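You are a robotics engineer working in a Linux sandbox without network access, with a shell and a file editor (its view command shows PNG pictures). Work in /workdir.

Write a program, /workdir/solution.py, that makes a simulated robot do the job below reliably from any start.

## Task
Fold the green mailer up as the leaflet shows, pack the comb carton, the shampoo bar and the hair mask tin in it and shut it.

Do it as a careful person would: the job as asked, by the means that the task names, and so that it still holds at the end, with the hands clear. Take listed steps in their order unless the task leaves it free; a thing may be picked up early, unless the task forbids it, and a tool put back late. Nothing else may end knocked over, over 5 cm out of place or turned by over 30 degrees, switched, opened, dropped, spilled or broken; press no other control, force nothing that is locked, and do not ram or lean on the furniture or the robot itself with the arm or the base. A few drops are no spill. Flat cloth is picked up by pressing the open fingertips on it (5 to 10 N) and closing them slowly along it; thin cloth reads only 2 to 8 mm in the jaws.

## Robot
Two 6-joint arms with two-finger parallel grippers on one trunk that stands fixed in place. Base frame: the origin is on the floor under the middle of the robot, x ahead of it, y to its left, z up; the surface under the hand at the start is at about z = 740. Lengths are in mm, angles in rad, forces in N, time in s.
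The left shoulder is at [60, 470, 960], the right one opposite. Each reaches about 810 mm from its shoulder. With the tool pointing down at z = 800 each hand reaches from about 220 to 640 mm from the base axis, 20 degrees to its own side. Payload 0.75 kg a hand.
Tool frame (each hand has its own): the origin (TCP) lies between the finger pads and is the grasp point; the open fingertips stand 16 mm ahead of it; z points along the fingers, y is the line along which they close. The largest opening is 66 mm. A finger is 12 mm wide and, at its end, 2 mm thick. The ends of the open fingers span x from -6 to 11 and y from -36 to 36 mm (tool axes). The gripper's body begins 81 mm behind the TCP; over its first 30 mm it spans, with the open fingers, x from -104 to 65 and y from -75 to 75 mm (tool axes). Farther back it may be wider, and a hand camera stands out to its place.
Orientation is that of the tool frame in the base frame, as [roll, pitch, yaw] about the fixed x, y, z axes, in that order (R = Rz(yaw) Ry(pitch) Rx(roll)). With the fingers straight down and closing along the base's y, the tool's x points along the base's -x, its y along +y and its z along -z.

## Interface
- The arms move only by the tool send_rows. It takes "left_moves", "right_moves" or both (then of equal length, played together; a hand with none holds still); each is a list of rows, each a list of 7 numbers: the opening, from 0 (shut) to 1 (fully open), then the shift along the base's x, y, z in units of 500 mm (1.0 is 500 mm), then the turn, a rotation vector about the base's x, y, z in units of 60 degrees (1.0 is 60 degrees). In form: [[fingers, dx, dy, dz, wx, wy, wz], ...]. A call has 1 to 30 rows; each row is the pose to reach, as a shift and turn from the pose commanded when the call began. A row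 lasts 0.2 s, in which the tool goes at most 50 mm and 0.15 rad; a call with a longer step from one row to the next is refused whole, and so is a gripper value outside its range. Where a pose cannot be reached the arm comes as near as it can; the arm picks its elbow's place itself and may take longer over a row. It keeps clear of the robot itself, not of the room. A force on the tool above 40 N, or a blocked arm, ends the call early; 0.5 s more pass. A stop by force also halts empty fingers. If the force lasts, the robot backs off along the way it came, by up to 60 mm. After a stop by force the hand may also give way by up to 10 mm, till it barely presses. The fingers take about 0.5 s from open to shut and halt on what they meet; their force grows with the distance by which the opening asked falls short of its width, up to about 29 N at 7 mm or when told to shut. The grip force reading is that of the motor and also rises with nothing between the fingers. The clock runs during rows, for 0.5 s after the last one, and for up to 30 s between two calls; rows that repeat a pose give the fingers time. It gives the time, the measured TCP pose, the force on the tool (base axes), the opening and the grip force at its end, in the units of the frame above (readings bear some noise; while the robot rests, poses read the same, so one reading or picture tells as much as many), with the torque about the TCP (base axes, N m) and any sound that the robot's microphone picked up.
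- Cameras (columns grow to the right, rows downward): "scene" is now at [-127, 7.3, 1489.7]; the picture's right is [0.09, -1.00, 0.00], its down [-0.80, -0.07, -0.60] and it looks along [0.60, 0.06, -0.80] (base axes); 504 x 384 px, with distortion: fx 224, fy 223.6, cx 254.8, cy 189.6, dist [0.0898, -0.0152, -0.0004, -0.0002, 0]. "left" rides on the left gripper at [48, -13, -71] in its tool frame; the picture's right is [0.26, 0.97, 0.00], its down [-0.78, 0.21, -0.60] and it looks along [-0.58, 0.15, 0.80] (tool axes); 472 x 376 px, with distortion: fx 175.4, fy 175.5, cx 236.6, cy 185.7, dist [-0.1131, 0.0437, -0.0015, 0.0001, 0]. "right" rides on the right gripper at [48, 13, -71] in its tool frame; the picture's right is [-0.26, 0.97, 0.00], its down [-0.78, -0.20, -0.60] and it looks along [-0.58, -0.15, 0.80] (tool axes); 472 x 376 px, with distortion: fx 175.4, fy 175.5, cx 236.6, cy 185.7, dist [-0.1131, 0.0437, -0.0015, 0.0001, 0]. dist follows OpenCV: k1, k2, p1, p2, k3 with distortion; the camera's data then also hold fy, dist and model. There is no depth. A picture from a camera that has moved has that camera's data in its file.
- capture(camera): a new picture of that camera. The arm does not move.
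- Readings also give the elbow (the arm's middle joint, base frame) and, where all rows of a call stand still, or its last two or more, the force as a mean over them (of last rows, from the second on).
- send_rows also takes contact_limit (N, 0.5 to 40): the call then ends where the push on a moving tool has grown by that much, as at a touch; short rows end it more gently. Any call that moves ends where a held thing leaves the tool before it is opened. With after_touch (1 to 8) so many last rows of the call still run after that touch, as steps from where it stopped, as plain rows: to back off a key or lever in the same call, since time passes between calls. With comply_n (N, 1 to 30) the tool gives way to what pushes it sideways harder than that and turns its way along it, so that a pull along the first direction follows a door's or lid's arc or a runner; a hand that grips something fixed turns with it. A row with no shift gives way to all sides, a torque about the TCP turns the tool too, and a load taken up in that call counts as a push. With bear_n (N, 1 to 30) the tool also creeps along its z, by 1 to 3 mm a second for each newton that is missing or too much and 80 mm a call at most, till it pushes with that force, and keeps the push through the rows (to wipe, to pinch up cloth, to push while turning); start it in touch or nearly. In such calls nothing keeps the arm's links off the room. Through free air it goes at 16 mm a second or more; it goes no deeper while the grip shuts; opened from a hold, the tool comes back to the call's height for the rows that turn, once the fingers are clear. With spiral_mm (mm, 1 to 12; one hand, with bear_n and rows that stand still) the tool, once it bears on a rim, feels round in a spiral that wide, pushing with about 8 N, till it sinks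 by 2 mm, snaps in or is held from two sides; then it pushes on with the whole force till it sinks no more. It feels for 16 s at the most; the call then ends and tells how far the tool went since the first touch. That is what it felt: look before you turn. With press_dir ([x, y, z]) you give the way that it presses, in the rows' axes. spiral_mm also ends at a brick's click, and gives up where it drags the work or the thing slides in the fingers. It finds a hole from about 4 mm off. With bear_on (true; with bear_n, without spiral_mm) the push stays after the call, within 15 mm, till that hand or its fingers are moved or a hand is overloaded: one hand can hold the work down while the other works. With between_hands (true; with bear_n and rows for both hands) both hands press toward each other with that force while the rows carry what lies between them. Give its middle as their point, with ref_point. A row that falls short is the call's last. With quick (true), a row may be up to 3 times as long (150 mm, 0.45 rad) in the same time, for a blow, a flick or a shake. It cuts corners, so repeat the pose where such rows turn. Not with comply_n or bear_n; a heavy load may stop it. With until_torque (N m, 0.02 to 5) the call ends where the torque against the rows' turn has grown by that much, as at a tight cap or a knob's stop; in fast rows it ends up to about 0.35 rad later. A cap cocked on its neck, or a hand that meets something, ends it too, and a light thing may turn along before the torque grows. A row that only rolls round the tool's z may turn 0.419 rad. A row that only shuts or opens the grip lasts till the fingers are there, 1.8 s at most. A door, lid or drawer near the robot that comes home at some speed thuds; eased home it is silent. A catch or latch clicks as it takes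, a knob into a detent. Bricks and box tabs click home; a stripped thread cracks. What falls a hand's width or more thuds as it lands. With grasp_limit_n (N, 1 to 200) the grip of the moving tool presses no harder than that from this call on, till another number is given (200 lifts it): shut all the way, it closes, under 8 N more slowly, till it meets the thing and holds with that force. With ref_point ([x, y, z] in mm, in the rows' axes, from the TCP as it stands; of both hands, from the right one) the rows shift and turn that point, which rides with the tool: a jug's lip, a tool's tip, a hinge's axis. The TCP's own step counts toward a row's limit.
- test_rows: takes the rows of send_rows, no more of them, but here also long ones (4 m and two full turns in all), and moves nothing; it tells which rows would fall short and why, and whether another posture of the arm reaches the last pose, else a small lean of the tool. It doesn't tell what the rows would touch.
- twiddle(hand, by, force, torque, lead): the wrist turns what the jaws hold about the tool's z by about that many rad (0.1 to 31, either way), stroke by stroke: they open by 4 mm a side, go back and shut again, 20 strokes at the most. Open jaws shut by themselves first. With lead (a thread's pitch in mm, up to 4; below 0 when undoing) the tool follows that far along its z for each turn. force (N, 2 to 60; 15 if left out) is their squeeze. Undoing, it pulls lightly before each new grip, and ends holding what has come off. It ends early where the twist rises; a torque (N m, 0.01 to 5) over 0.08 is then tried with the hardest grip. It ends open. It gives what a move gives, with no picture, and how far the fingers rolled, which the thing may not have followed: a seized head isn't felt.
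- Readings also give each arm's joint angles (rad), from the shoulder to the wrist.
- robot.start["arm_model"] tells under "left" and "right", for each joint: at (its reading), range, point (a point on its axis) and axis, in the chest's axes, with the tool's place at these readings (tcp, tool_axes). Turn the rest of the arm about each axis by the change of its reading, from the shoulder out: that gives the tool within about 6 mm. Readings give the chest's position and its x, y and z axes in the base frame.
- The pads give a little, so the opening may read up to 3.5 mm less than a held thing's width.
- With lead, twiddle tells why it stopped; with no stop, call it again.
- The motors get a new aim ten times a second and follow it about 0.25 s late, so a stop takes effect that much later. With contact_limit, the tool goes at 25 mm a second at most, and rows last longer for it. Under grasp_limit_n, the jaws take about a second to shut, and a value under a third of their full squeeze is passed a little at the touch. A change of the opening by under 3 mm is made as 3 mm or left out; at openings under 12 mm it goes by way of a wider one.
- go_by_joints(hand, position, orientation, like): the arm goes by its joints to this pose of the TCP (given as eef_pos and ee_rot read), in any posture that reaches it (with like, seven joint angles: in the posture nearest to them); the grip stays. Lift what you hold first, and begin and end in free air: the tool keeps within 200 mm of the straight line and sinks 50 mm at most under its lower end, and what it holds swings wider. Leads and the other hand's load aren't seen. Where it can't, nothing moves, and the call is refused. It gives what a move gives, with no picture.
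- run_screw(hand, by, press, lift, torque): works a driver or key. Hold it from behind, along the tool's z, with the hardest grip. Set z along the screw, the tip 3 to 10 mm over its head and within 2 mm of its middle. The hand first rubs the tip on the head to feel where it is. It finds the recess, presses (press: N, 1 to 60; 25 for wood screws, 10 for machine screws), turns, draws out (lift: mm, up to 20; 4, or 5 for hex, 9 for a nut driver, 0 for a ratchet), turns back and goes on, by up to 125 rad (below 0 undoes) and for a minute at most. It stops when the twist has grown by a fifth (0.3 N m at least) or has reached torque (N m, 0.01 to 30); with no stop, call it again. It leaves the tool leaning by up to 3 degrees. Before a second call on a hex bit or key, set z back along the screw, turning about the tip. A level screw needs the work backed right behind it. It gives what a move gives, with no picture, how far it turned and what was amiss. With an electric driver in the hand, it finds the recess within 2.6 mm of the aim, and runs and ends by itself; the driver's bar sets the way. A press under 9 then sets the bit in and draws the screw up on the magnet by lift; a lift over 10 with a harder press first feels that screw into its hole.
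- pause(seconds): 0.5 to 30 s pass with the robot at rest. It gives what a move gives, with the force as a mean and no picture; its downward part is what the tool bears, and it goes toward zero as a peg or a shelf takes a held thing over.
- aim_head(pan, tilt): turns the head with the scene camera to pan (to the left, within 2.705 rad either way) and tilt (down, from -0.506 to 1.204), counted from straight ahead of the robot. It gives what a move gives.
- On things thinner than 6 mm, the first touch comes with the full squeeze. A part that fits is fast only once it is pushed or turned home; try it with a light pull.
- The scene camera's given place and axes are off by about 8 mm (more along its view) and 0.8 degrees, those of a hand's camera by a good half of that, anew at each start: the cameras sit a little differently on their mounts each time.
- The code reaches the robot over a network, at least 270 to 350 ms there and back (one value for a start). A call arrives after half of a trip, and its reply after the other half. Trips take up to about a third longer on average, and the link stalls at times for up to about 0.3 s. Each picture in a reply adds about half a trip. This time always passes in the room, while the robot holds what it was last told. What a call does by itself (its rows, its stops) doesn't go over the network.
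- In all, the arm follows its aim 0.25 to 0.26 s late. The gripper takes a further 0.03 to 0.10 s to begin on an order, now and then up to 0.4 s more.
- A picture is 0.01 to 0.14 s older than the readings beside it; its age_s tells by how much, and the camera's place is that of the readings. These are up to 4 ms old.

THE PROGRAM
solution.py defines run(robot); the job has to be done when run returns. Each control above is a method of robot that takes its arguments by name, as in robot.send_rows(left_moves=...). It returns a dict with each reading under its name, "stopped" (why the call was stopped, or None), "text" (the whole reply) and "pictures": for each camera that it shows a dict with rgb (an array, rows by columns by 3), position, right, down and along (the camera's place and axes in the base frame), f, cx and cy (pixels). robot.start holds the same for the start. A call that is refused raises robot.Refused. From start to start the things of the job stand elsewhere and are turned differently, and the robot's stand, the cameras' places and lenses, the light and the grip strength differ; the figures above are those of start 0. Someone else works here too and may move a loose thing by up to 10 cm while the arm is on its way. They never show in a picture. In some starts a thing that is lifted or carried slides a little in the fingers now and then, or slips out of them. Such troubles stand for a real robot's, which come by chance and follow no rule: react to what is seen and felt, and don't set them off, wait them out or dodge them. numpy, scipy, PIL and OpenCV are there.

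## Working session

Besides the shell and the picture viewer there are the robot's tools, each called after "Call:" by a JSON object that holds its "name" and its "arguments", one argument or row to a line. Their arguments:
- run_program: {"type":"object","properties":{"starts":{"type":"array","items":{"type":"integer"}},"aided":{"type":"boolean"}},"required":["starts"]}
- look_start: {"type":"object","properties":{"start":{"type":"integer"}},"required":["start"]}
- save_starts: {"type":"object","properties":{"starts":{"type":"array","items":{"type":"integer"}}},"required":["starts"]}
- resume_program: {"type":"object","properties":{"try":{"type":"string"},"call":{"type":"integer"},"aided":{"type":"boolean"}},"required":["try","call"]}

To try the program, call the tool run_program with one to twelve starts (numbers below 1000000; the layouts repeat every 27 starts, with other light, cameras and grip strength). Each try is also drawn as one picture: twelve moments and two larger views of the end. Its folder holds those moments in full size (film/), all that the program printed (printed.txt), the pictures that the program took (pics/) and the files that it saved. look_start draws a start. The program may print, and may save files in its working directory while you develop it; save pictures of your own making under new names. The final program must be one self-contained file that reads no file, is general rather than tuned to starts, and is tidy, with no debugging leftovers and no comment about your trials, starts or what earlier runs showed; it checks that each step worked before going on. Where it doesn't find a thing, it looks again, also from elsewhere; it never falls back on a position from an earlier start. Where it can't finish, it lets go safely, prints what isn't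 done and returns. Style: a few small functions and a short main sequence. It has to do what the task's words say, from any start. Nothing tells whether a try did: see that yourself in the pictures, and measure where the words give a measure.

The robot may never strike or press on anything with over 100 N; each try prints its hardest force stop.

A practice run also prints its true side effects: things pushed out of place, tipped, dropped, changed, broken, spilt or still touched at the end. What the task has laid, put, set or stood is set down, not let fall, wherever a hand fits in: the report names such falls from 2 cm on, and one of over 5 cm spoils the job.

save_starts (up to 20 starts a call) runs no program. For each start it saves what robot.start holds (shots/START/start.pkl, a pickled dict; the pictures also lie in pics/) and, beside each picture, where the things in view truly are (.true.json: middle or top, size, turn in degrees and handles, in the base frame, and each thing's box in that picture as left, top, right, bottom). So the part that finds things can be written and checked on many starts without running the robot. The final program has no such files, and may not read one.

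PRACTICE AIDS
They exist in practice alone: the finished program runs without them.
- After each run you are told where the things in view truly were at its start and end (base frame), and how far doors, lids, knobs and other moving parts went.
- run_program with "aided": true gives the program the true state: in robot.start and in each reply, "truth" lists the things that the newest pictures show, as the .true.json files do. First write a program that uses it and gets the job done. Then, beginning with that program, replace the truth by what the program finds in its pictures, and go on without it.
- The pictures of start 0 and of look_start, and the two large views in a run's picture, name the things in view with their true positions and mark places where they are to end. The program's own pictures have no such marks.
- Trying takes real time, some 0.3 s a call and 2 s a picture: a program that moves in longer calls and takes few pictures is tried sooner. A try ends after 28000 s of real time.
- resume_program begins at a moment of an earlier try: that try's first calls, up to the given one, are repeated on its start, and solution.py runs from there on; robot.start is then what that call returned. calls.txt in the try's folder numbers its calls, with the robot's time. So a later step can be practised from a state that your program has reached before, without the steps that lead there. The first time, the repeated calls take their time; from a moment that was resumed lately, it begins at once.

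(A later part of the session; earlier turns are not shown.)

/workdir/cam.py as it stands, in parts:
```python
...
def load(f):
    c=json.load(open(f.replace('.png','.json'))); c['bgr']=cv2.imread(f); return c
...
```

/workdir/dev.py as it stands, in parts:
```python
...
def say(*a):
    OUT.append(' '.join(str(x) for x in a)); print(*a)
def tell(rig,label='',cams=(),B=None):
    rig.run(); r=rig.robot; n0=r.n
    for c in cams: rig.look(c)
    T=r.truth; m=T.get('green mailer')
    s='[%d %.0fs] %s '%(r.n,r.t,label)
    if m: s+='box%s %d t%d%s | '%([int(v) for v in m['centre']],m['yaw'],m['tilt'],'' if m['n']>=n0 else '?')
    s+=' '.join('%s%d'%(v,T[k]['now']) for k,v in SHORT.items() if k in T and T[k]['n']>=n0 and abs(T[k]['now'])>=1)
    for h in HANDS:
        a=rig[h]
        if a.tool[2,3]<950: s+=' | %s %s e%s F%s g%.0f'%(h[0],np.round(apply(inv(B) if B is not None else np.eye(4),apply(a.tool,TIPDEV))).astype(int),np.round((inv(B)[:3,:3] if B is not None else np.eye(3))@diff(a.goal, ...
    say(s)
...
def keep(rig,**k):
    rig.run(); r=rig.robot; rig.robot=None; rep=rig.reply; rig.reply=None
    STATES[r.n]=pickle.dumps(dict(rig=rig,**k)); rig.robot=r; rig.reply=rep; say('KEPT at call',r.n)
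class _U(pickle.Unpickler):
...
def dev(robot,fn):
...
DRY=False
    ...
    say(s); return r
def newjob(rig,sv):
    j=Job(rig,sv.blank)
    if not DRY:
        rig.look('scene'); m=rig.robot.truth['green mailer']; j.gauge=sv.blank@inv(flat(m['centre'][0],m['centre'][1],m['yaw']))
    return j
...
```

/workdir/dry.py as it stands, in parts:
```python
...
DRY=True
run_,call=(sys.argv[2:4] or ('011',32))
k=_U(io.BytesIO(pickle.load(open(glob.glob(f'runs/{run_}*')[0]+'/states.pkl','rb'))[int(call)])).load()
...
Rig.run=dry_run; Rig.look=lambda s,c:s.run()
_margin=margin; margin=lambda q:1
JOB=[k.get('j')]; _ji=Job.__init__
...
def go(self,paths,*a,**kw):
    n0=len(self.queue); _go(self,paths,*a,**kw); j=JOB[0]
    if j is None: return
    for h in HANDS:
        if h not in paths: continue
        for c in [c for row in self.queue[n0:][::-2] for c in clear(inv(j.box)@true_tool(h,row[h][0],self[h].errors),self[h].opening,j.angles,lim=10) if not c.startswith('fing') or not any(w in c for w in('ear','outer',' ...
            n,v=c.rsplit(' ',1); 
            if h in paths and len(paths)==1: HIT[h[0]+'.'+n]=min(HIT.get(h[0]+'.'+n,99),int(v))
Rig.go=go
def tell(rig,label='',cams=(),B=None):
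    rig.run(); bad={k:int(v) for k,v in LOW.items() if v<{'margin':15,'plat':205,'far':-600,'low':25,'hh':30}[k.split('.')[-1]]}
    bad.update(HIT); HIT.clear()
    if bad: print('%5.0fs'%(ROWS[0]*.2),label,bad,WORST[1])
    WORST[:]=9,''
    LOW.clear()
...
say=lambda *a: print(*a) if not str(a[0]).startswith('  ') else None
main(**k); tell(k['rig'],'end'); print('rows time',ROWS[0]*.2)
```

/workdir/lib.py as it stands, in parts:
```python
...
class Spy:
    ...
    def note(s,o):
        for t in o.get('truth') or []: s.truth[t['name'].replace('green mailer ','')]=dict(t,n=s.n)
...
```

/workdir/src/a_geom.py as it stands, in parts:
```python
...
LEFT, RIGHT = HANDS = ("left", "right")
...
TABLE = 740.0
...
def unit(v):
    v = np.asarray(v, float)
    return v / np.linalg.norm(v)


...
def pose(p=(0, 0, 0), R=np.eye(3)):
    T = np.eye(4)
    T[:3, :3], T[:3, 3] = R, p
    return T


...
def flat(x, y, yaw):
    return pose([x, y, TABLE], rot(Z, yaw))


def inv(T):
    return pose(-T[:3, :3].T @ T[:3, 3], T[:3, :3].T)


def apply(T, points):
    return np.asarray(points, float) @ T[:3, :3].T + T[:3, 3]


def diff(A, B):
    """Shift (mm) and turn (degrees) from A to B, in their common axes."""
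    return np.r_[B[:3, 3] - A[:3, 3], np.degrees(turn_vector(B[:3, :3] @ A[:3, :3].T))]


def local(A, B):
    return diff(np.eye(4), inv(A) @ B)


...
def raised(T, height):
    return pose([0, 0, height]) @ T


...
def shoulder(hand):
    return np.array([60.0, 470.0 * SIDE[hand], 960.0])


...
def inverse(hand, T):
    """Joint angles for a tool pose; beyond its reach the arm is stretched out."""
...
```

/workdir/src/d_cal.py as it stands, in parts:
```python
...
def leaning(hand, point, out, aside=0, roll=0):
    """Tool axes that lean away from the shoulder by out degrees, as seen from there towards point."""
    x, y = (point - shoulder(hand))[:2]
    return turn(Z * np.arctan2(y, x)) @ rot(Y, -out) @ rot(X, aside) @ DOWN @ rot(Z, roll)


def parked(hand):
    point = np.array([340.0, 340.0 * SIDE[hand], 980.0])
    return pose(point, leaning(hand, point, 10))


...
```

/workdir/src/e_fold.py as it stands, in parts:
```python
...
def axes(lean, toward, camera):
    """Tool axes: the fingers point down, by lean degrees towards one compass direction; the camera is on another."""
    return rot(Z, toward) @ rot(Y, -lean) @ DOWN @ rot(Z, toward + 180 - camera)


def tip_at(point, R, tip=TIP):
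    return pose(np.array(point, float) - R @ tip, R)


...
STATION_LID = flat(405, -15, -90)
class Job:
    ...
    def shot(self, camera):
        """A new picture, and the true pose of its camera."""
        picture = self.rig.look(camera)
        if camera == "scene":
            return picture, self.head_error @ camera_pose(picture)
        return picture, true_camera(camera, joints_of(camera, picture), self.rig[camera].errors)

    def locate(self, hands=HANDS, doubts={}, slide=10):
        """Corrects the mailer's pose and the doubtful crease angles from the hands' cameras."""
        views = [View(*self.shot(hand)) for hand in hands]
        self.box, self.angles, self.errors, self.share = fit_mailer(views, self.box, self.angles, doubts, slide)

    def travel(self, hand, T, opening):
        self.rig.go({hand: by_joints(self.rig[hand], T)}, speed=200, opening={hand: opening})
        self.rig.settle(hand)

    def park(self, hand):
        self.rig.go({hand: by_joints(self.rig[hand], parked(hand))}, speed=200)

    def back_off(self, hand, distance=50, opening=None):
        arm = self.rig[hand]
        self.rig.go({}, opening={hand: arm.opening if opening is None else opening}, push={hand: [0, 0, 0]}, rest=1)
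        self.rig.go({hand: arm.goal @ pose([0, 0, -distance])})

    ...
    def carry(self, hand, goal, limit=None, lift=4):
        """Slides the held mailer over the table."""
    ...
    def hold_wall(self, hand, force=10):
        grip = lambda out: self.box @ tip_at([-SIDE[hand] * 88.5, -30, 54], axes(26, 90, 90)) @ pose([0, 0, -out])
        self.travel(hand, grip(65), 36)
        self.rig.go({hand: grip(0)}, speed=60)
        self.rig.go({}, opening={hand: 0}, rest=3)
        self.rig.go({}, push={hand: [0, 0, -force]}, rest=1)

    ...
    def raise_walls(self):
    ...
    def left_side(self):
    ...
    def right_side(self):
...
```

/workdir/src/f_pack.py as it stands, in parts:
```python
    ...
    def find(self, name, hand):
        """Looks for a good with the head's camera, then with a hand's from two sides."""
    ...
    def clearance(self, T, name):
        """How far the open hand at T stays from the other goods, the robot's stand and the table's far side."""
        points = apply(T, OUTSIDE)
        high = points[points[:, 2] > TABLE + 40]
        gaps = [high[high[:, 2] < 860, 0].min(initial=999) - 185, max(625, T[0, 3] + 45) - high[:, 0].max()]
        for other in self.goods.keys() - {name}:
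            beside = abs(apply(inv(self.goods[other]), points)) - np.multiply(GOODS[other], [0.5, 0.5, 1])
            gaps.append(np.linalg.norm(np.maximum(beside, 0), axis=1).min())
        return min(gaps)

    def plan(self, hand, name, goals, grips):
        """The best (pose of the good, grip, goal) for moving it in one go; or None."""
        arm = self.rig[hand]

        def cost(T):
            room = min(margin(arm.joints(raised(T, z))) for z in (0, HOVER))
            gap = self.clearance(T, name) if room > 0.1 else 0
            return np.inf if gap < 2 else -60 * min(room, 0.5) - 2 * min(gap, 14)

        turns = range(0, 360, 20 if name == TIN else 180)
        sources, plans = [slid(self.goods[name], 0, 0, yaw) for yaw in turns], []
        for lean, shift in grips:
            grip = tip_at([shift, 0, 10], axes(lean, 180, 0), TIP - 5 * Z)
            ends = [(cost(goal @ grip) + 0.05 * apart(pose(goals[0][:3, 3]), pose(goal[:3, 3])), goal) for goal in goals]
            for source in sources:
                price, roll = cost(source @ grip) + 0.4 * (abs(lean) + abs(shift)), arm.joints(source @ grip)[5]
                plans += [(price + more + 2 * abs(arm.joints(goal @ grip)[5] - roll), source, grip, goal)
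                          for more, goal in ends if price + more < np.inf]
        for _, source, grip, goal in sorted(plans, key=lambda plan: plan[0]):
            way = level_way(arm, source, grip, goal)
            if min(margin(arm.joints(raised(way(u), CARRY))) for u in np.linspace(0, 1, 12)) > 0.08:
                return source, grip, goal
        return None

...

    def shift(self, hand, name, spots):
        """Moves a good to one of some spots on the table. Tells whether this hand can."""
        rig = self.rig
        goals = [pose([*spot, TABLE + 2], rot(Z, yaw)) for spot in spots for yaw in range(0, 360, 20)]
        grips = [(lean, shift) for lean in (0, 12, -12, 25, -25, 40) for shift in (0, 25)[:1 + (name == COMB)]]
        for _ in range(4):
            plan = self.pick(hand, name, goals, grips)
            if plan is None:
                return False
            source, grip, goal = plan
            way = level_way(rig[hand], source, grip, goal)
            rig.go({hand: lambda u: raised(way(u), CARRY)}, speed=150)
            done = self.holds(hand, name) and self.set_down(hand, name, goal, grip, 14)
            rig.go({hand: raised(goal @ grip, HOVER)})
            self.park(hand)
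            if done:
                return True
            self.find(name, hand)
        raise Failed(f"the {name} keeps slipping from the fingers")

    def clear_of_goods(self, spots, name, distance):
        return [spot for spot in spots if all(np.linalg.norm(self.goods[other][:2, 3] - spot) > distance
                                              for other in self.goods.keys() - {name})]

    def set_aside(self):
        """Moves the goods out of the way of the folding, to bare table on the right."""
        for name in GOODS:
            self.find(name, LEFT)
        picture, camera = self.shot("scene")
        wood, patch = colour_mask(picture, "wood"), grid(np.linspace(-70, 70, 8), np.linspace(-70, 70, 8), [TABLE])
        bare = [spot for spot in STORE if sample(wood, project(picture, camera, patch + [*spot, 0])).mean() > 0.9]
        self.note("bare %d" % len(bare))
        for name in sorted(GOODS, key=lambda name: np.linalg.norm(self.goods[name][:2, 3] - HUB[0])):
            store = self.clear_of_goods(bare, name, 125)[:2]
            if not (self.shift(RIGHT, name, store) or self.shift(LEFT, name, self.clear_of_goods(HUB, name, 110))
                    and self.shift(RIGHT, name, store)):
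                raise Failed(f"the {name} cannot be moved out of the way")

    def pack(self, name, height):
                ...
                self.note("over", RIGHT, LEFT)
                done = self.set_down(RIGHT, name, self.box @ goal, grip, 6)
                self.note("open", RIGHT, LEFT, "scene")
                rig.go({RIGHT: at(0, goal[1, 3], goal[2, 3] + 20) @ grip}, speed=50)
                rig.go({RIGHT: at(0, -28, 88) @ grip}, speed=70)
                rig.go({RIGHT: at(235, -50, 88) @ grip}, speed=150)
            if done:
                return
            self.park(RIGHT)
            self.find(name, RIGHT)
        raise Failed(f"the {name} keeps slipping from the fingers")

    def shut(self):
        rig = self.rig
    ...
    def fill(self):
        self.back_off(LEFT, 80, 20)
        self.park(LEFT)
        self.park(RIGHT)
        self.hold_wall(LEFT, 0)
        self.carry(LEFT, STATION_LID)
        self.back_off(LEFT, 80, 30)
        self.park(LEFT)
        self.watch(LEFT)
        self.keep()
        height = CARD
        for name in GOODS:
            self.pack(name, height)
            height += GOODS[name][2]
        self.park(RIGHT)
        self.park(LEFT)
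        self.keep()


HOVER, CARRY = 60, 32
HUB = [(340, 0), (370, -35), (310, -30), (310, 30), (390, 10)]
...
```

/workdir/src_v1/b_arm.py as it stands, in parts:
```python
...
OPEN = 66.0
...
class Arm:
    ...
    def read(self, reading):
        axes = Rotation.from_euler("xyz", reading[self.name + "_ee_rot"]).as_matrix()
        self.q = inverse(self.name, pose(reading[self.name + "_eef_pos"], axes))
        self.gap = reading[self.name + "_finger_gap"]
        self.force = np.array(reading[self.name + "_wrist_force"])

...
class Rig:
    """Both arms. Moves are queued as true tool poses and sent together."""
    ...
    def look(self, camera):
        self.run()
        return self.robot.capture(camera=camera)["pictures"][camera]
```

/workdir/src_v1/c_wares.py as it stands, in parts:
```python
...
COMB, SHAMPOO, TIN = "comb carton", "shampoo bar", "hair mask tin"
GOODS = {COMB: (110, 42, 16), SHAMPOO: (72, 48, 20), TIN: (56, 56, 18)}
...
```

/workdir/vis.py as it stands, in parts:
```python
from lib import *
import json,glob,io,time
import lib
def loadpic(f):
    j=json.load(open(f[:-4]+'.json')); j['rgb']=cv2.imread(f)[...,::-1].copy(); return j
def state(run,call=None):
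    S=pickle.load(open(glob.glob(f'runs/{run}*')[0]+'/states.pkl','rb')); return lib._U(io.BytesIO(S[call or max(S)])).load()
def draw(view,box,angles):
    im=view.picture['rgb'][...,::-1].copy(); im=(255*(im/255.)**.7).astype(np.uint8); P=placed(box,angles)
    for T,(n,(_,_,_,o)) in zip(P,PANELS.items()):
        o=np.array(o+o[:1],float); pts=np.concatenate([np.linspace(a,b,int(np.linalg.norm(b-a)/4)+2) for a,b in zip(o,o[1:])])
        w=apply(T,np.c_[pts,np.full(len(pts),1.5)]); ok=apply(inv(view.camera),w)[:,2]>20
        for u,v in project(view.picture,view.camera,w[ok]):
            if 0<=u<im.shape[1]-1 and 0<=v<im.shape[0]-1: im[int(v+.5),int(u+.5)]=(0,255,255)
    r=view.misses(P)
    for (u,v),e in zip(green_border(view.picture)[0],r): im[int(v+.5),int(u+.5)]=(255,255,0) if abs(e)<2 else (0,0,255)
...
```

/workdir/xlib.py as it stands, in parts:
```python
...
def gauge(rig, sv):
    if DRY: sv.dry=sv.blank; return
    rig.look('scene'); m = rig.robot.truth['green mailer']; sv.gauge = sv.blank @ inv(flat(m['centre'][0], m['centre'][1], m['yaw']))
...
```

```bash
cd /workdir && python3 - <<'E'
def sub(f,a,b):
    s=open(f).read(); assert a in s,(f,a); open(f,'w').write(s.replace(a,b))
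sub('src/f_pack.py','''        self.back_off(LEFT, 80, 20)
        self.park(LEFT)
        self.park(RIGHT)
        self.hold_wall(LEFT, 0)
        self.carry(LEFT, STATION_LID)
        self.back_off(LEFT, 80, 30)
        self.park(LEFT)
''','''        self.park(RIGHT)
        self.rig.go({}, push={LEFT: [0, 0, 0]}, rest=1)
        self.carry(LEFT, STATION_LID)
        self.back_off(LEFT, 80, 20)
''')
sub('src/f_pack.py','''        self.park(RIGHT)
        self.locate()
        self.shut_lid''','''        self.park(RIGHT)
        self.travel(LEFT, self.box @ tip_at([-230, -40, 110], axes(85, 0, 0)), OPEN)
        self.locate(HANDS, {"tuck": 6, "lid": 4})
        self.shut_lid''')
s=open('dev.py').read()
s=s[:s.index('def newjob')]+'''def newjob(rig):
    j=Job(rig)
    rig.look('scene'); m=rig.robot.truth['green mailer']; j.gauge=j.box@inv(flat(m['centre'][0],m['centre'][1],m['yaw'])); say('gauge',local(flat(m['centre'][0],m['centre'][1],m['yaw']),j.box)[[0,1,5]],'t',rig.robot.t)
    return j
def _seen(self,name,G):
    if DRY: return
    t=self.rig.robot.truth.get(name); s='   [%d] %s '%(self.rig.robot.n,name)
    if G is None: s+='NOT SEEN'
    else:
        s+='moved %s'%diff(self.goods[name],G)[:2]
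        if t and t['n']>=self.rig.robot.n: e=diff(self.gauge@flat(*t['centre'][:2],t['yaw']),G); s+=' err%s %.0f'%(e[:2],0 if name==TIN else (e[5]+90)%180-90)
    say(s)
Job.seen=_seen
Job.note=_note; Job.locate=_locate
Job.keep=lambda s:keep(s.rig,j=s)
'''
s=s.replace("    for h in HANDS:\n        a=rig[h]","    if B is not None and m:\n        for g in GOODS:\n            t=T.get(g)\n            if t and t['n']>n0 and np.hypot(*np.subtract(t['centre'],m['centre'])[:2])<110: s+=' %s%s t%d'%(g[:4],apply(inv(flat(*m['centre'][:2],m['yaw'])),t['centre']).astype(int),t['tilt'])\n    for h in HANDS:\n        a=rig[h]")
open('dev.py','w').write(s)
s=open('dry.py').read()
a=s.index("run_,call="); b=s.index('LOW={}')
s=s[:a]+'''import json
def ideal(n):
    d={}
    for f in glob.glob(f'shots/{n}/pics/*.true.json'):
        t=json.load(open(f)); d.update({x['name']:x for x in (t if isinstance(t,list) else t.get('things',t))})
    class R: start=pickle.load(open(f'shots/{n}/start.pkl','rb'))
    rig=Rig(R); j=Job.__new__(Job); j.rig=rig; j.angles={}; P=lambda t:flat(*t['centre'][:2],t['yaw'])
    for h in HANDS: rig[h].q=rig[h].aim=inverse(h,parked(h))
    j.box=P(d['green mailer']); j.goods={g:P(d[g]) for g in GOODS if g in d}; j.head_error=np.eye(4)
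    return dict(rig=rig,j=j)
Job.find=lambda s,n,h:None; Job.holds=lambda s,h,n:True; Job.shot=lambda s,c:(None,None)
find_good=lambda name,*a:JOB[0].goods[name]; colour_mask=lambda *a:np.ones((9,9)); project=lambda p,c,x:x[:,:2]*0+3
k={}
'''+s[b:]
s=s.replace("main(**k); tell(k['rig'],'end'); print('rows time',ROWS[0]*.2)",'''if sys.argv[2]=='L': KS=[(n,lambda n=n:ideal(n)) for n in map(int,sys.argv[3:] or range(27))]
else: KS=[(0,lambda:_U(io.BytesIO(pickle.load(open(glob.glob(f'runs/{sys.argv[2]}*')[0]+'/states.pkl','rb'))[int(sys.argv[3])])).load())]
for n,f in KS:
    k=f(); JOB[0]=k['j']; ROWS[0]=0
    try: main(**k); tell(k['rig'],'end'); print(n,'rows time %.0f'%(ROWS[0]*.2))
    except Failed as e: print(n,'FAILED',e,traceback.extract_tb(e.__traceback__)[-2].name,traceback.extract_tb(e.__traceback__)[-2].lineno)''')
s=s.replace("        for c in [c for","        if not globals().get('NOHIT'):\n          for c in [c for").replace("            n,v=c.rsplit(' ',1); \n            if h in","            n,v=c.rsplit(' ',1); \n            if h in")
open('dry.py','w').write(s)
E
cat > e39.py <<'E'
NOHIT=1
def main(rig,j=None):
    j=j or newjob(rig)
    if DRY:
        _p=Job.plan
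        def plan(s,h,n,goals,grips):
            r=_p(s,h,n,goals,grips)
            if r: L.append('%s%s%d/%d'%(h[0],n[0],np.degrees(np.arcsin(-r[1][0,2])).round(),s.clearance(r[0]@r[1],n)))
            return r
        L=[]; j.plan=lambda *a:plan(j,*a)
    j.set_aside()
    if DRY: print(*L,end=' ')
def run(robot): dev(robot,main)
E
time python3 dry.py e39.py L 2>&1 | cut -c1-200
```

```text
   12s lifted hair mask tin {'r.margin': -15} r[63 78 11  0 90 86]
   19s down hair mask tin {'r.margin': -10} r[62 76 11  0 92 87]
   39s lifted shampoo bar {'r.margin': -15, 'r.plat': 170} r[ 71  78  11   0  90 156]
   47s down shampoo bar {'r.margin': -10} r[ 71  76  11   0  92 157]
0 FAILED the comb carton cannot be moved out of the way main 1518
   12s lifted shampoo bar {'r.margin': -15, 'r.plat': 194} r[69 78 11  0 90  9]
   20s down shampoo bar {'r.margin': -10} r[68 76 11  0 92 10]
   40s lifted comb carton {'r.margin': -15} r[  52   79   11   -8   81 -134]
   47s down comb carton {'r.margin': -11} r[  52   76   11   -8   83 -134]
   71s lifted hair mask tin {'r.margin': -15} r[ 59  78  11   0  90 -79]
   80s down hair mask tin {'r.margin': -11} r[ 58  76  11   0  92 -79]
rs0/53 rc-12/27 rh0/65 1 rows time 84
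    9s lifted shampoo bar {'r.margin': -15} r[ 67  78  11   0  90 -41]
   16s down shampoo bar {'r.margin': -10} r[ 66  75  11   0  92 -40]
   30s lifted hair mask tin {'r.margin': -15} r[61 78 11  0 90 68]
   38s down hair mask tin {'r.margin': -10} r[60 76 11  0 92 69]
   60s lifted comb carton {'r.margin': -15} r[ 51  78  11   0  90 170]
2 FAILED the right hand cannot reach [ 348. -768.  795.] go 37
   13s lifted shampoo bar {'r.margin': -15, 'r.plat': 189} r[71 78 11  0 90 67]
   21s down shampoo bar {'r.margin': -10} r[70 76 11  0 92 67]
   46s lifted comb carton {'r.margin': -17} r[ 57  80  11 -24  91 -83]
   54s down comb carton {'r.margin': -13} r[ 57  77  11 -24  93 -83]
   75s lifted hair mask tin {'r.margin': -15} r[62 78 11  0 90 88]
   84s down hair mask tin {'r.margin': -11} r[62 76 11  0 92 89]
rs0/56 rc-25/21 rh0/77 3 rows time 93
   13s lifted shampoo bar {'r.margin': -15} r[ 67  78  11   0  90 141]
   21s down shampoo bar {'r.margin': -10} r[ 67  76  11   0  92 142]
4 FAILED the comb carton cannot be moved out of the way main 1518
   10s lifted shampoo bar {'r.margin': -15} r[ 64  78  11   0  90 165]
5 FAILED the right hand cannot reach [ 348. -639.  795.] go 37
   10s lifted shampoo bar {'r.margin': -15, 'r.plat': 187} r[69 78 11  0 90 -1]
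   18s down shampoo bar {'r.margin': -10} r[69 76 11  0 92  0]
   35s lifted comb carton {'r.margin': -15} r[ 63  78  11   0  90 -58]
   43s down comb carton {'r.margin': -10} r[ 62  76  11   0  92 -58]
   67s lifted hair mask tin {'r.margin': -17} r[  57   80   11  -22   77 -114]
   76s down hair mask tin {'r.margin': -13} r[  57   77   11  -22   79 -114]
rs0/34 rc0/101 rh-25/15    82s end {'r.margin': 5} r[ -42   25  125  -56    9 -107]
6 rows time 82
    9s lifted shampoo bar {'r.margin': -15} r[ 56  78  11   0  90 146]
   16s down shampoo bar {'r.margin': -7} r[ 55  74  13   0  91 149]
   33s lifted hair mask tin {'r.margin': 8} r[ 47  65  38   0  76 -55]
   52s lifted comb carton {'r.margin': -18, 'r.far': -627} r[  43   80   11  -17   69 -134]
   58s down comb carton {'r.margin': -3, 'r.far': -619} r[  42   72   22  -18   67 -132]
rs0/52 rh0/45 rc-25/15    64s end {'r.margin': 5} r[ -42   25  125  -56    9 -107]
7 rows time 64
   17s lifted shampoo bar {'r.margin': -15, 'r.plat': 171} r[  69   78   11    0   90 -146]
   25s down shampoo bar {'r.margin': -10} r[  69   76   11    0   92 -145]
   45s lifted hair mask tin {'r.margin': -15} r[59 78 11  0 90 72]
   54s down hair mask tin {'r.margin': -11} r[59 76 11  0 92 72]
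   70s lifted comb carton {'r.margin': -22} r[53 82 11 -9 47 15]
   78s down comb carton {'r.margin': -17} r[ 53  80  11 -17  51  27]
rs0/30 rh0/43 rc40/24 8 rows time 85
   13s lifted hair mask tin {'r.margin': -15} r[ 54  78  11   0  90 -87]
   21s down hair mask tin {'r.margin': -10} r[ 53  76  11   0  92 -86]
   39s lifted shampoo bar {'r.margin': -15} r[62 78 11  0 90 68]
   47s down shampoo bar {'r.margin': -11} r[62 76 11  0 92 68]
   75s lifted comb carton {'r.margin': -15} r[ 57  79  11 -11  87 -99]
   85s down comb carton {'r.margin': -12} r[ 57  76  11 -11  89 -99]
rh0/68 rs0/69 rc-12/16 9 rows time 89
   11s lifted hair mask tin {'r.margin': -15} r[66 78 11  0 90 86]
   18s down hair mask tin {'r.margin': -10} r[65 76 11  0 92 87]
   41s lifted comb carton {'r.margin': -15} r[ 61  78  11   0  90 -35]
   49s down comb carton {'r.margin': -11} r[ 61  76  11   0  92 -35]
   73s lifted shampoo bar {'r.margin': -17} r[ 60  80  11 -23  97 -69]
   83s down shampoo bar {'r.margin': -13} r[ 59  77  11 -23  99 -69]
rh0/52 rc0/28 rs-25/14 10 rows time 87
   11s lifted shampoo bar {'r.margin': -15} r[ 63  78  11   0  90 146]
   18s down shampoo bar {'r.margin': -10} r[ 62  75  11   0  92 148]
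   41s lifted hair mask tin {'r.margin': -15} r[55 78 11  0 90 68]
   49s down hair mask tin {'r.margin': -11} r[55 76 11  0 92 69]
11 FAILED the comb carton cannot be moved out of the way main 1518
    7s lifted hair mask tin {'r.margin': -15} r[64 78 11  0 90 79]
   13s down hair mask tin {'r.margin': 0} r[64 70 22  0 87 81]
   33s lifted comb carton {'r.margin': -15} r[59 78 11  0 90  9]
   41s down comb carton {'r.margin': -10} r[58 76 11  0 92  9]
12 FAILED the shampoo bar cannot be moved out of the way main 1518
    9s lifted shampoo bar {'r.margin': -15} r[ 59  78  11   0  90 100]
   16s down shampoo bar {'r.margin': -10} r[ 58  75  11   0  92 102]
   35s lifted comb carton {'r.margin': -15} r[  40   78   11    0   90 -131]
   40s down comb carton {'r.margin': -7, 'r.far': -606} r[  38   74   14    0   91 -129]
   61s lifted hair mask tin {'r.margin': -15} r[ 53  78  11   0  90 -79]
   69s down hair mask tin {'r.margin': -11} r[ 53  76  11   0  92 -78]
rs0/58 rc0/19 rh0/20 13 rows time 73
    8s lifted shampoo bar {'r.margin': -15} r[67 78 11  0 90 80]
   15s down shampoo bar {'r.margin': -10} r[66 75 11  0 92 83]
   35s lifted hair mask tin {'r.margin': -15} r[ 52  78  11   0  90 108]
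   43s down hair mask tin {'r.margin': -10} r[ 52  76  11   0  92 109]
   68s lifted comb carton {'r.margin': -15} r[  63   78   11    0   90 -103]
   76s down comb carton {'r.margin': -10} r[  63   76   11    0   92 -102]
rs0/40 rh0/25 rc0/114 14 rows time 80
   14s lifted hair mask tin {'r.margin': -15} r[ 63  78  11   0  90 -87]
   22s down hair mask tin {'r.margin': -10} r[ 63  76  11   0  92 -86]
   37s lifted shampoo bar {'r.margin': -15, 'r.plat': 186} r[71 78 11  0 90 69]
   45s down shampoo bar {'r.margin': -10} r[71 76 11  0 92 70]
   73s lifted comb carton {'r.margin': -17} r[ 60  80  11 -24  94 -77]
   82s down comb carton {'r.margin': -13} r[ 60  77  11 -24  96 -77]
rh0/61 rs0/45 rc-25/14 15 rows time 87
   12s lifted hair mask tin {'r.margin': -15} r[67 78 11  0 90 87]
   19s down hair mask tin {'r.margin': -10} r[67 76 11  0 92 88]
   42s lifted comb carton {'r.margin': -15} r[62 78 11  0 90 -8]
   50s down comb carton {'r.margin': -11} r[62 76 11  0 92 -7]
   73s lifted shampoo bar {'r.margin': -17} r[  55   80   11  -14   67 -143]
   82s down shampoo bar {'r.margin': -13} r[  55   77   11  -14   70 -143]
rh0/43 rc0/84 rs-25/17    87s end {'r.margin': 5} r[ -42   25  125  -56    9 -107]
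16 rows time 87
   15s lifted shampoo bar {'r.margin': -15, 'r.plat': 177} r[  68   78   11    0   90 -120]
   23s down shampoo bar {'r.margin': -10} r[  68   76   11    0   92 -119]
   44s lifted hair mask tin {'r.margin': -15} r[ 58  78  11   0  90 -61]
   52s down hair mask tin {'r.margin': -11} r[ 58  76  11   0  92 -61]
   71s lifted comb carton {'r.margin': -18} r[  52   80   11  -19   72 -128]
   79s down comb carton {'r.margin': -13} r[  52   77   11  -19   74 -128]
rs0/37 rh0/54 rc-25/15    85s end {'r.margin': 5} r[ -42   25  125  -56    9 -107]
17 rows time 85
   13s lifted hair mask tin {'r.margin': -15} r[ 64  78  11   0  90 -86]
   21s down hair mask tin {'r.margin': -10} r[ 64  76  11   0  92 -85]
   40s lifted comb carton {'r.margin': -15} r[  51   78   11    0   90 -121]
   47s down comb carton {'r.margin': -10} r[  51   76   11    0   92 -120]
   65s lifted shampoo bar {'r.margin': -15} r[ 59  78  11   0  90 107]
   74s down shampoo bar {'r.margin': -11} r[ 58  76  11   0  92 107]
rh0/20 rc0/34 rs0/76 18 rows time 83
   15s lifted hair mask tin {'r.margin': -15} r[ 57  78  11   0  90 -85]
   23s down hair mask tin {'r.margin': -10} r[ 57  76  11   0  92 -84]
   42s lifted shampoo bar {'r.margin': -15} r[ 66  78  11   0  90 153]
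   50s down shampoo bar {'r.margin': -11} r[ 66  76  11   0  92 154]
   78s lifted comb carton {'r.margin': -17} r[  53   80   11  -10   65 -153]
   86s down comb carton {'r.margin': -13} r[  53   77   11  -10   68 -153]
rh0/40 rs0/106 rc-25/9    92s end {'r.margin': 5} r[ -42   25  125  -56    9 -107]
19 rows time 92
   15s lifted hair mask tin {'r.margin': -15} r[ 55  78  11   0  90 -89]
   23s down hair mask tin {'r.margin': -10} r[ 55  76  11   0  92 -88]
   41s lifted shampoo bar {'r.margin': -15} r[ 62  78  11   0  90 128]
   48s down shampoo bar {'r.margin': -10} r[ 62  76  11   0  92 129]
   78s lifted comb carton {'r.margin': -17} r[  53   80   11  -24   82 -102]
   87s down comb carton {'r.margin': -13} r[  53   77   11  -24   84 -103]
rh0/51 rs0/133 rc-25/17    93s end {'r.margin': 5} r[ -42   25  125  -56    9 -107]
20 rows time 93
   13s lifted hair mask tin {'r.margin': -15} r[ 51  78  11   0  90 -85]
   20s down hair mask tin {'r.margin': -10} r[ 51  76  11   0  92 -84]
   41s lifted shampoo bar {'r.margin': -15} r[  57   78   11    0   90 -134]
   49s down shampoo bar {'r.margin': -11} r[  57   76   11    0   92 -134]
   69s lifted comb carton {'r.margin': -18, 'r.far': -603} r[  47   80   11  -15   68 -140]
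   76s down comb carton {'r.margin': -13, 'r.far': -612} r[  46   77   11  -15   71 -140]
rh0/40 rs0/83 rc-25/16    82s end {'r.margin': 5} r[ -42   25  125  -56    9 -107]
21 rows time 82
   12s lifted shampoo bar {'r.margin': -15} r[ 68  78  11   0  90 162]
22 FAILED the right hand cannot reach [ 348. -639.  795.] go 37
   13s lifted hair mask tin {'r.margin': -15, 'r.plat': 177} r[ 68  78  11   0  90 -86]
   20s down hair mask tin {'r.margin': -10} r[ 68  76  11   0  92 -85]
   35s lifted shampoo bar {'r.margin': -15} r[60 78 11  0 90 88]
   42s down shampoo bar {'r.margin': -10} r[59 76 11  0 92 88]
23 FAILED the comb carton cannot be moved out of the way main 1518
    9s lifted shampoo bar {'r.margin': -15, 'r.plat': 201} r[68 78 11  0 90  7]
   16s down shampoo bar {'r.margin': -10} r[67 75 11  0 92  9]
   31s lifted comb carton {'r.margin': -15} r[ 44  78  11   0  90 177]
24 FAILED the right hand cannot reach [ 478. -639.  795.] go 37
    9s lifted hair mask tin {'r.margin': -15} r[63 78 11  0 90 80]
   16s down hair mask tin {'r.margin': -10} r[63 75 11  0 92 82]
   34s lifted shampoo bar {'r.margin': -15} r[53 78 11  0 90 75]
   41s down shampoo bar {'r.margin': -10} r[52 76 11  0 92 75]
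   67s lifted comb carton {'r.margin': -15} r[  55   78   11    0   90 -139]
   76s down comb carton {'r.margin': -11} r[  55   76   11    0   92 -138]
rh0/73 rs0/19 rc0/44 25 rows time 81
   10s lifted shampoo bar {'r.margin': -15} r[ 65  78  11   0  90 -26]
   17s down shampoo bar {'r.margin': -10} r[ 64  76  11   0  92 -25]
   35s lifted hair mask tin {'r.margin': -15} r[ 59  78  11   0  90 -71]
   43s down hair mask tin {'r.margin': -10} r[ 58  76  11   0  92 -71]
   63s lifted comb carton {'r.margin': -20} r[ 59  82  11 -37 100 107]
   72s down comb carton {'r.margin': -17} r[ 49  80  11 -35 108 115]
rs0/20 rh0/41 rc40/20 26 rows time 79
real	0m43.750s
user	0m43.770s
sys	0m0.110s
```

```bash
cd /workdir && sed -i 's/^_margin=margin; margin=lambda q:1/_margin=margin/' dry.py && sed -i "s/'margin':15,'plat':205,'far':-600/'margin':8,'plat':195,'far':-640/" dry.py && python3 dry.py e39.py L 2>&1 | cut -c1-170 | head -70
```

```text
0 FAILED the comb carton cannot be moved out of the way main 1518
ls0/53 rs-12/14 lc-12/27 rc0/46 lh0/79 rh-12/14 1 rows time 122
ls0/11 rs-12/48 lh0/60 rh-12/14 lc0/12 rc-12/14 2 rows time 113
ls0/56 rs0/16 lc25/19 rc12/72 lh0/102 rh-12/14 3 rows time 101
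4 FAILED the comb carton cannot be moved out of the way main 1518
rs-25/56 lh12/41 rh-12/14 rc40/45 5 rows time 79
   16s down shampoo bar {'r.plat': 186} 
rs40/8 lc0/101 rc-12/48 lh-25/15 rh25/104 6 rows time 103
7 FAILED the comb carton cannot be moved out of the way main 1518
   91s down comb carton {'l.plat': 188} 
  105s lifted comb carton {'l.plat': 188} 
ls0/30 rs12/51 lh0/59 rh-12/14 lc40/24 rc0/48 8 rows time 115
lh12/57 rh-12/14 ls0/69 rs0/51 lc25/17 rc0/46 9 rows time 99
lh0/39 rh-12/14 lc0/28 rc12/42 ls-25/14 rs12/72 10 rows time 110
11 FAILED the comb carton cannot be moved out of the way main 1518
12 FAILED the shampoo bar cannot be moved out of the way main 1518
ls12/62 rs0/43 rc40/55 lh12/21 rh-12/14 13 rows time 86
ls0/17 rs0/16 lh12/25 rh-12/14 lc0/106 rc0/51 14 rows time 108
lh0/23 rh-12/14 ls0/45 rs0/16 lc-25/14 rc12/72 15 rows time 107
lh0/41 rh-12/14 lc0/84 rc-12/14 ls-25/17 rs0/96 16 rows time 124
ls0/37 rs0/18 lh12/62 rh-12/14 lc40/15 rc0/46 17 rows time 109
lh0/19 rh-12/14 lc25/22 rc0/46 ls12/90 rs-12/48 18 rows time 107
lh12/51 rh-12/14 ls0/106 rs12/42 lc-25/9 rc0/96 19 rows time 109
   69s lifted comb carton {'l.far': -678} 
   73s down comb carton {'l.far': -654} 
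lh12/45 rh-12/14 ls0/133 rs12/42 lc40/10 rc0/46 20 rows time 97
21 FAILED the comb carton cannot be moved out of the way main 1518
ls0/55 rs12/42 lh-12/38 rh-12/14 lc-25/20 rc0/96 22 rows time 116
23 FAILED the comb carton cannot be moved out of the way main 1518
rs25/10 rc25/43 lh0/127 rh-12/14 24 rows time 77
rh40/47 ls12/16 rs0/51 lc12/16 rc0/16 25 rows time 88
ls0/20 rs12/42 lh12/31 rh-12/14 lc25/20 rc12/72 26 rows time 99
```

```bash
cd /workdir && python3 - <<'E'
def sub(f,a,b):
    s=open(f).read(); assert a in s,(f,a); open(f,'w').write(s.replace(a,b))
f='src/f_pack.py'
sub(f,'max(625, T[0, 3] + 45)','max(640, T[0, 3] + 90)')
sub(f,'min(initial=999) - 185','min(initial=999) - 195')
sub(f,'if room > 0.1 else 0','if room > 0.05 else 0')
sub(f,'for u in np.linspace(0, 1, 12)) > 0.08','for u in np.linspace(0, 1, 12)) > 0.05')
sub(f,'for lean in (0, 12, -12, 25, -25, 40) for shift in (0, 25)[:1 + (name == COMB)]]','for lean in (0, 12, -12, 25, -25, 35, 45) for shift in range(0, GOODS[name][0] // 2 - 10, 20)]')
sub(f,'0.4 * (abs(lean) + abs(shift))','0.3 * abs(lean) + 0.5 * shift')
E
sed -i "s|L.append('%s%s%d/%d'%(h\[0\],n\[0\],|L.append('%s%s%d,%d/%d'%(h[0],n[0],apply(r[1],TIP-5*Z)[0].round(),|" e39.py; python3 dry.py e39.py L 2>&1 | cut -c1-170 | head -70
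```

```text
   47s lifted shampoo bar {'r.low': 21} r[ 65  64  51  44  30 -62]
   54s down shampoo bar {'r.low': 23} 
   67s lifted comb carton {'r.low': 23} 
lh0,0/35 rh0,-25/42 rs20,45/16 lc0,-12/13 rc0,12/32 0 rows time 93
ls0,0/43 rs0,12/27 lc0,25/27 rc0,0/36 lh0,12/79 rh0,12/27 1 rows time 100
rs20,35/6 lh0,12/85 rh0,12/27 lc0,0/25 rc0,12/27 2 rows time 81
ls0,-12/59 rs0,12/32 lc0,25/27 rc0,12/62 lh0,0/117 rh0,12/27 3 rows time 99
4 FAILED the comb carton cannot be moved out of the way main 1518
   23s lifted hair mask tin {'r.low': 21} r[ 48  63  53  26  19 -33]
   30s down hair mask tin {'r.low': 23} r[ 40  43  88  72  12 -83]
   40s lifted comb carton {'r.low': 23} r[ 49  64  47 -36  51  71]
rs0,35/44 rh0,45/33 rc0,35/49 5 rows time 53
   83s lifted hair mask tin {'l.far': -643} 
ls0,0/24 rs0,12/24 lc0,0/101 rc0,-12/38 lh0,-25/38 rh0,-12/20 6 rows time 114
   44s lifted comb carton {'r.low': 21} r[ 48  64  52 -51  41  80]
   51s down comb carton {'r.low': 23} 
rs0,35/26 rh0,-25/71 rc20,45/73    59s end {'r.low': 23} 
7 rows time 59
   67s lifted comb carton {'l.far': -641} l[ 36  63  46 -26  67  88]
ls0,0/50 rs0,25/25 lh0,12/53 rh0,12/27 lc0,25/28 rc0,12/37 8 rows time 93
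lh0,12/60 rh0,-25/42 ls0,0/69 rs0,0/41 lc40,12/20 rc0,0/63 9 rows time 101
    7s lifted hair mask tin {'r.margin': 7, 'r.low': 21} r[ 68  65  50 -16  20  21]
   16s down hair mask tin {'r.low': 23} 
   30s lifted comb carton {'r.low': 23} 
rh0,45/25 lc0,12/29 rc0,12/32 ls0,-12/20 rs0,12/32 10 rows time 90
    7s lifted shampoo bar {'r.margin': 7, 'r.low': 21} r[ 55  65  49  48  38 -73]
   14s down shampoo bar {'r.low': 23} 
   24s lifted hair mask tin {'r.low': 23} 
   57s lifted comb carton {'l.far': -670} 
rs0,45/53 lh0,12/38 rh0,12/27 lc0,-25/21 rc0,12/62 11 rows time 83
   30s lifted comb carton {'r.low': 21} r[ 62  62  55 -26  19  34]
   37s down comb carton {'r.low': 23} 
12 FAILED the shampoo bar cannot be moved out of the way main 1518
ls0,12/62 rs0,-12/43 rc0,-25/73 lh0,12/25 rh0,12/27 13 rows time 84
ls0,0/40 rs0,0/56 lh0,12/40 rh0,12/27 lc0,0/121 rc0,0/41 14 rows time 92
lh0,12/19 rh0,-25/42 ls0,0/35 rs0,0/56 lc0,-12/26 rc0,12/32 15 rows time 103
   76s lifted shampoo bar {'l.far': -661} 
lh0,0/13 rh0,-25/42 lc0,0/84 rc0,12/27 ls0,25/24 rs0,0/36 16 rows time 103
ls0,0/75 rs0,12/37 lh0,12/77 rh0,12/27 lc0,35/49 rc0,0/36 17 rows time 94
    7s lifted hair mask tin {'r.margin': 6, 'r.low': 21} r[ 63  66  48  15  21 -20]
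   17s down hair mask tin {'r.margin': 7, 'r.low': 23} r[ 63  48  78 -32  10  37]
   30s lifted comb carton {'r.low': 23} 
rh0,45/35 lc0,25/22 rc0,0/36 ls0,12/105 rs0,-12/38 18 rows time 91
   74s lifted comb carton {'l.far': -653} 
lh0,12/51 rh0,-25/42 ls0,0/96 rs0,12/32 lc0,25/25 rc0,0/36 19 rows time 101
   69s lifted comb carton {'l.far': -690} 
   73s down comb carton {'l.far': -666} 
lh0,12/45 rh0,-25/42 ls0,0/131 rs0,12/32 lc0,35/44 rc0,0/36 20 rows time 97
    7s lifted hair mask tin {'r.margin': 6, 'r.low': 21} r[ 49  66  47  14  21 -18]
   14s down hair mask tin {'r.margin': 5, 'r.low': 23} r[ 43  43  88  70   9 -78]
   23s lifted shampoo bar {'r.low': 23} 
21 FAILED the comb carton cannot be moved out of the way main 1518
    7s lifted shampoo bar {'r.low': 21} r[ 64  65  50  37  25 -50]
   14s down shampoo bar {'r.low': 23} 
   28s lifted hair mask tin {'r.low': 23} 
rs0,45/39 lh0,-12/38 rh0,12/27 lc0,35/46 rc0,0/36 22 rows time 86
    7s lifted hair mask tin {'r.margin': 6} r[ 67  66  43   7  35 -12]
   58s lifted comb carton {'l.far': -645} 
rh0,35/20 ls0,0/90 rs0,0/41 lc0,-25/15 rc0,12/62 23 rows time 84
ls0,0/26 rs0,12/24 rc0,35/74 lh0,0/140 rh0,12/27 24 rows time 89
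rh0,35/47 ls0,12/16 rs0,0/41 lc0,12/31 rc0,0/56 25 rows time 86
    7s lifted shampoo bar {'r.margin': 5, 'r.low': 21} r[ 58  66  47  44  34 -63]
   14s down shampoo bar {'r.low': 23} 
   24s lifted hair mask tin {'r.low': 23} 
rs0,45/27 lh0,12/31 rh0,12/27 lc0,-25/33 rc0,12/62 26 rows time 85
```

```bash
cd /workdir && python3 - <<'E'
def sub(f,a,b):
    s=open(f).read(); assert a in s,(f,a); open(f,'w').write(s.replace(a,b))
f='src/f_pack.py'
sub(f,'def shift(self, hand, name, spots):','def shift(self, hand, name, spots, leans=(0, 12, -12, 25, -25, 35, 45)):')
sub(f,'for lean in (0, 12, -12, 25, -25, 35, 45) for shift in range(0, GOODS[name][0] // 2 - 10, 20)]','for lean in leans for shift in (0, 25)[:1 + (name == COMB)]]')
sub(f,'''            if not (self.shift(RIGHT, name, store) or self.shift(LEFT, name, self.clear_of_goods(HUB, name, 110))
                    and self.shift(RIGHT, name, store)):
                raise''','''            for _ in range(4):
                if self.shift(RIGHT, name, store, (0, 12, -12, 25, -25)):
                    break
                self.shift(LEFT, name, self.clear_of_goods(HUB, name, 110))
                if self.shift(RIGHT, name, store):
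                    break
                self.draw_near(name)
            else:
                raise''')
sub(f,'''    def clear_of_goods''','''    def draw_near(self, name):
        """Drags a good that cannot be gripped towards the nearer shoulder, with the fingertips on its top."""
        rig, (x, y) = self.rig, self.goods[name][:2, 3]
        hand = LEFT if y > 0 else RIGHT
        top = np.array([x, y, TABLE + GOODS[name][2]])
        away = (top - shoulder(hand)) * [1, 1, 0]
        R = leaning(hand, top, 40)
        self.travel(hand, raised(tip_at(top - 30 * unit(away), R), HOVER), 16)
        seen = find_good(name, *self.shot(hand), (x, y), (20, 20))
        if seen is not None:
            touch = tip_at(apply(seen, GOODS[name][2] * Z) - 6 * unit(away), R)
            rig.go({hand: raised(touch, 20)})
            rig.go({hand: touch}, speed=30)
            rig.go({}, push={hand: [0, 0, -5]}, rest=2)
            self.note("pressing", hand)
            rig.go({hand: pose(-unit(away) * np.clip(np.linalg.norm(away) - 570, 35, 90)) @ touch}, speed=40)
            self.note("dragged", hand)
            self.back_off(hand, HOVER)
        self.park(hand)
        self.find(name, hand)

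    def clear_of_goods''')
E
sed -i 's/^Job.find=lambda s,n,h:None;/def _dn(s,n,f=Job.draw_near):\n    f(s,n); G=s.goods[n]; a=(G[:3,3]-shoulder(LEFT))*[1,1,0]; s.goods[n]=pose(-unit(a)*np.clip(np.linalg.norm(a)-570,35,90))@G; print("DRAG",end=" ")\nJob.draw_near=_dn\nJob.find=lambda s,n,h:None;/' dry.py; sed -i "s/'margin':8,'plat':195,'far':-640,'low':25/'margin':5,'plat':195,'far':-700,'low':20/" dry.py;  python3 dry.py e39.py L 2>&1 | cut -c1-170 | head -70
```

```text
lh0,0/35 rh0,-25/42 ls0,-25/12 rs0,12/24 lc0,-12/13 rc0,12/32 0 rows time 111
ls0,0/43 rs0,12/27 lc0,25/27 rc0,0/36 lh0,12/79 rh0,12/27 1 rows time 100
ls0,0/11 rs0,-25/42 lh0,12/85 rh0,12/27 lc0,0/25 rc0,12/27 2 rows time 97
ls0,-12/59 rs0,12/32 lc0,25/27 rc0,12/62 lh0,0/117 rh0,12/27 3 rows time 99
4 FAILED the left hand cannot reach [567. 156. 770.] go 40
rs0,-25/46 lh0,-25/78 rh0,-12/20 rc25,25/50 5 rows time 85
ls0,0/24 rs0,12/24 lc0,0/101 rc0,-12/38 lh0,-25/38 rh0,-12/20 6 rows time 114
rs0,-25/33 rh0,-25/71 rc25,35/50 7 rows time 63
ls0,0/50 rs0,25/25 lh0,12/53 rh0,12/27 lc0,25/28 rc0,12/37 8 rows time 93
lh0,12/60 rh0,-25/42 ls0,0/69 rs0,0/41 lc0,25/24 rc0,0/36 9 rows time 99
lh0,0/39 rh0,-25/42 lc0,12/29 rc0,12/32 ls0,-12/20 rs0,12/32 10 rows time 106
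ls0,0/55 rs0,12/32 lh0,12/38 rh0,12/27 lc0,-25/21 rc0,12/62 11 rows time 97
12 FAILED the left hand cannot reach [512. 117. 774.] go 40
ls0,12/62 rs0,-12/43 rc0,-25/73 lh0,12/25 rh0,12/27 13 rows time 84
ls0,0/40 rs0,0/56 lh0,12/40 rh0,12/27 lc0,0/121 rc0,0/41 14 rows time 92
lh0,12/19 rh0,-25/42 ls0,0/35 rs0,0/56 lc0,-12/26 rc0,12/32 15 rows time 103
lh0,0/13 rh0,-25/42 lc0,0/84 rc0,12/27 ls0,25/24 rs0,0/36 16 rows time 103
ls0,0/75 rs0,12/37 lh0,12/77 rh0,12/27 lc0,35/49 rc0,0/36 17 rows time 94
lh0,0/19 rh0,-25/42 lc0,25/22 rc0,0/36 ls0,12/105 rs0,-12/38 18 rows time 106
lh0,12/51 rh0,-25/42 ls0,0/96 rs0,12/32 lc0,25/25 rc0,0/36 19 rows time 101
lh0,12/45 rh0,-25/42 ls0,0/131 rs0,12/32 lc0,35/44 rc0,0/36 20 rows time 97
21 FAILED the left hand cannot reach [547. 129. 770.] go 40
ls0,0/45 rs0,12/32 lh0,-12/38 rh0,12/27 lc0,35/46 rc0,0/36 22 rows time 100
lh0,0/20 rh0,-25/42 ls0,0/90 rs0,0/41 lc0,-25/15 rc0,12/62 23 rows time 106
ls0,0/26 rs0,12/24 rc0,25/58 lh0,0/140 rh0,12/27 24 rows time 89
lh0,12/71 rh0,-25/42 ls0,12/16 rs0,0/41 lc0,12/31 rc0,0/56 25 rows time 98
ls0,0/20 rs0,12/32 lh0,12/31 rh0,12/27 lc0,-25/33 rc0,12/62 26 rows time 99
```

```bash
cd /workdir && python3 - <<'E'
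s=open('src/f_pack.py').read()
a=s.index('        rig, (x, y) = self.rig'); b=s.index('        self.park(hand)\n        self.find(name, hand)\n\n    def clear_of')
s=s[:a]+'''        rig, hand = self.rig, LEFT if self.goods[name][1, 3] > 0 else RIGHT

        def touch(good, nearer):
            top = apply(good, GOODS[name][2] * Z)
            away = (top - shoulder(hand)) * [1, 1, 0]
            lean = np.interp(np.linalg.norm(away) - nearer, [560, 700], [15, 44])
            return tip_at(top - nearer * unit(away), leaning(hand, top, lean))

        self.travel(hand, raised(touch(self.goods[name], 30), HOVER), 16)
        seen = find_good(name, *self.shot(hand), self.goods[name][:2, 3], (20, 20))
        if seen is not None:
            far = np.clip(np.linalg.norm((seen[:3, 3] - shoulder(hand))[:2]) - 565, 40, 100)
            rig.go({hand: raised(touch(seen, 6), 20)})
            rig.go({hand: touch(seen, 6)}, speed=30)
            rig.go({}, push={hand: [0, 0, -5]}, rest=2)
            self.note("pressing", hand)
            rig.go({hand: lambda u: touch(seen, 6 + far * u)}, speed=40)
            self.note("dragged", hand)
            self.back_off(hand, HOVER)
'''+s[b:]
open('src/f_pack.py','w').write(s)
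E
sed -i 's/-570,35,90/-565,40,100/' dry.py; python3 dry.py e39.py L 4 12 21 2>&1 | cut -c1-170 | head -70
cat > e40.py <<'E'
def main(rig,j=None):
    j=j or newjob(rig)
    j.set_aside(); j.keep()
    j.raise_walls(); j.left_side(); j.right_side(); j.fill(); j.shut()
def run(robot): dev(robot,main)
E
python3 dry.py e40.py L 9 2>&1 | cut -c1-230 | tail -40
```

```text
DRAG ls0,0/63 rs0,12/32 lc0,0/16 rc0,12/27 lh0,12/61 rh0,12/27 4 rows time 102
DRAG rh0,-25/43 lc0,0/106 rc0,12/27 ls0,-12/31 rs0,12/32 12 rows time 97
DRAG lh0,-25/30 rh0,-12/20 ls0,12/71 rs0,0/56 lc0,25/27 rc0,0/36 21 rows time 112
  202s ear 140 {'l.fing-front': 4} 
  204s ear 162 {'l.fing-front': 0} 
  208s done {'l.fing-front': 0} 
  218s under {'l.low': 19, 'r.plat': 192} 
  249s ear 165 {'hh': 26} 
  257s pinched {'r.plat': 194} 
  264s ear 140 {'r.fing-front': 4} 
  266s ear 162 {'r.fing-front': 0} 
  270s done {'r.fing-front': 0} 
  289s under {'r.low': 19, 'l.fing-front': 0} 
  300s squeezed {'hh': 29} 
  323s keep {'l.cam-lid': 0, 'l.cam-left wing': 1} 
  341s down comb carton {'r.rail-lid': 2} 
  355s lifted shampoo bar {'r.fing-front': 0, 'r.fing-back': 4, 'r.fing-lid': 0, 'r.rail-lid': 0, 'r.rail-tuck': 5} 
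  420s pinched {'l.fing-front': 4} 
  423s tuck 60 {'r.fing-tuck': 0} 
  426s tuck 120 {'r.fing-tuck': 0, 'r.rail-right wing': 5} 
  430s tuck {'r.fing-tuck': 0} 
  442s wing 45 {'r.fing-right wing': 0} 
  443s wing 95 {'r.fing-right wing': 6} 
  444s wing 135 {'r.fing-lid': 8, 'r.fing-right wing': 8} 
  446s flat {'r.fing-lid': 1, 'r.fing-right wing': 1} 
  448s free {'r.fing-lid': 1, 'r.fing-right wing': 1} 
  478s wing 45 {'r.fing-front': 4, 'l.fing-left wing': 0} 
  479s wing 95 {'l.fing-left wing': 6} 
  480s wing 135 {'l.fing-lid': 8, 'l.fing-left wing': 8} 
  482s flat {'l.fing-lid': 1, 'l.fing-left wing': 1} 
  484s free {'l.fing-lid': 1, 'l.fing-left wing': 1} 
  497s lid 0 62 {'l.low': 12, 'r.fing-tuck': 10} 
  498s lid 5 95 {'l.low': 12, 'r.fing-tuck': 0, 'r.fing-lid': 7} 
  499s lid 15 124 {'l.low': 12, 'r.fing-lid': 0, 'r.fing-tuck': 0} 
  500s lid 30 126 {'l.low': 12, 'r.fing-lid': 3, 'r.fing-tuck': 0, 'r.cam-tuck': 0, 'r.rail-tuck': 0} 
  501s lid 45 126 {'l.low': 12, 'r.fing-tuck': 0, 'r.rail-tuck': 0, 'r.cam-tuck': 0} 
  502s lid 58 126 {'l.low': 12, 'r.fing-tuck': 0, 'r.rail-tuck': 0} 
  503s lid 66 124 {'l.low': 12} 
  505s opened {'l.low': 12, 'r.rail-tuck': 0} 
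  507s 90 {'l.low': 12, 'r.fing-right wing': 2, 'r.rail-tuck': 0, 'r.rail-right wing': 0} 
  508s push {'l.low': 12} 
  510s off {'l.low': 12, 'r.fing-tuck': 1, 'r.rail-tuck': 0, 'r.fing-right wing': 4, 'r.rail-right wing': 7} 
9 rows time 510
```

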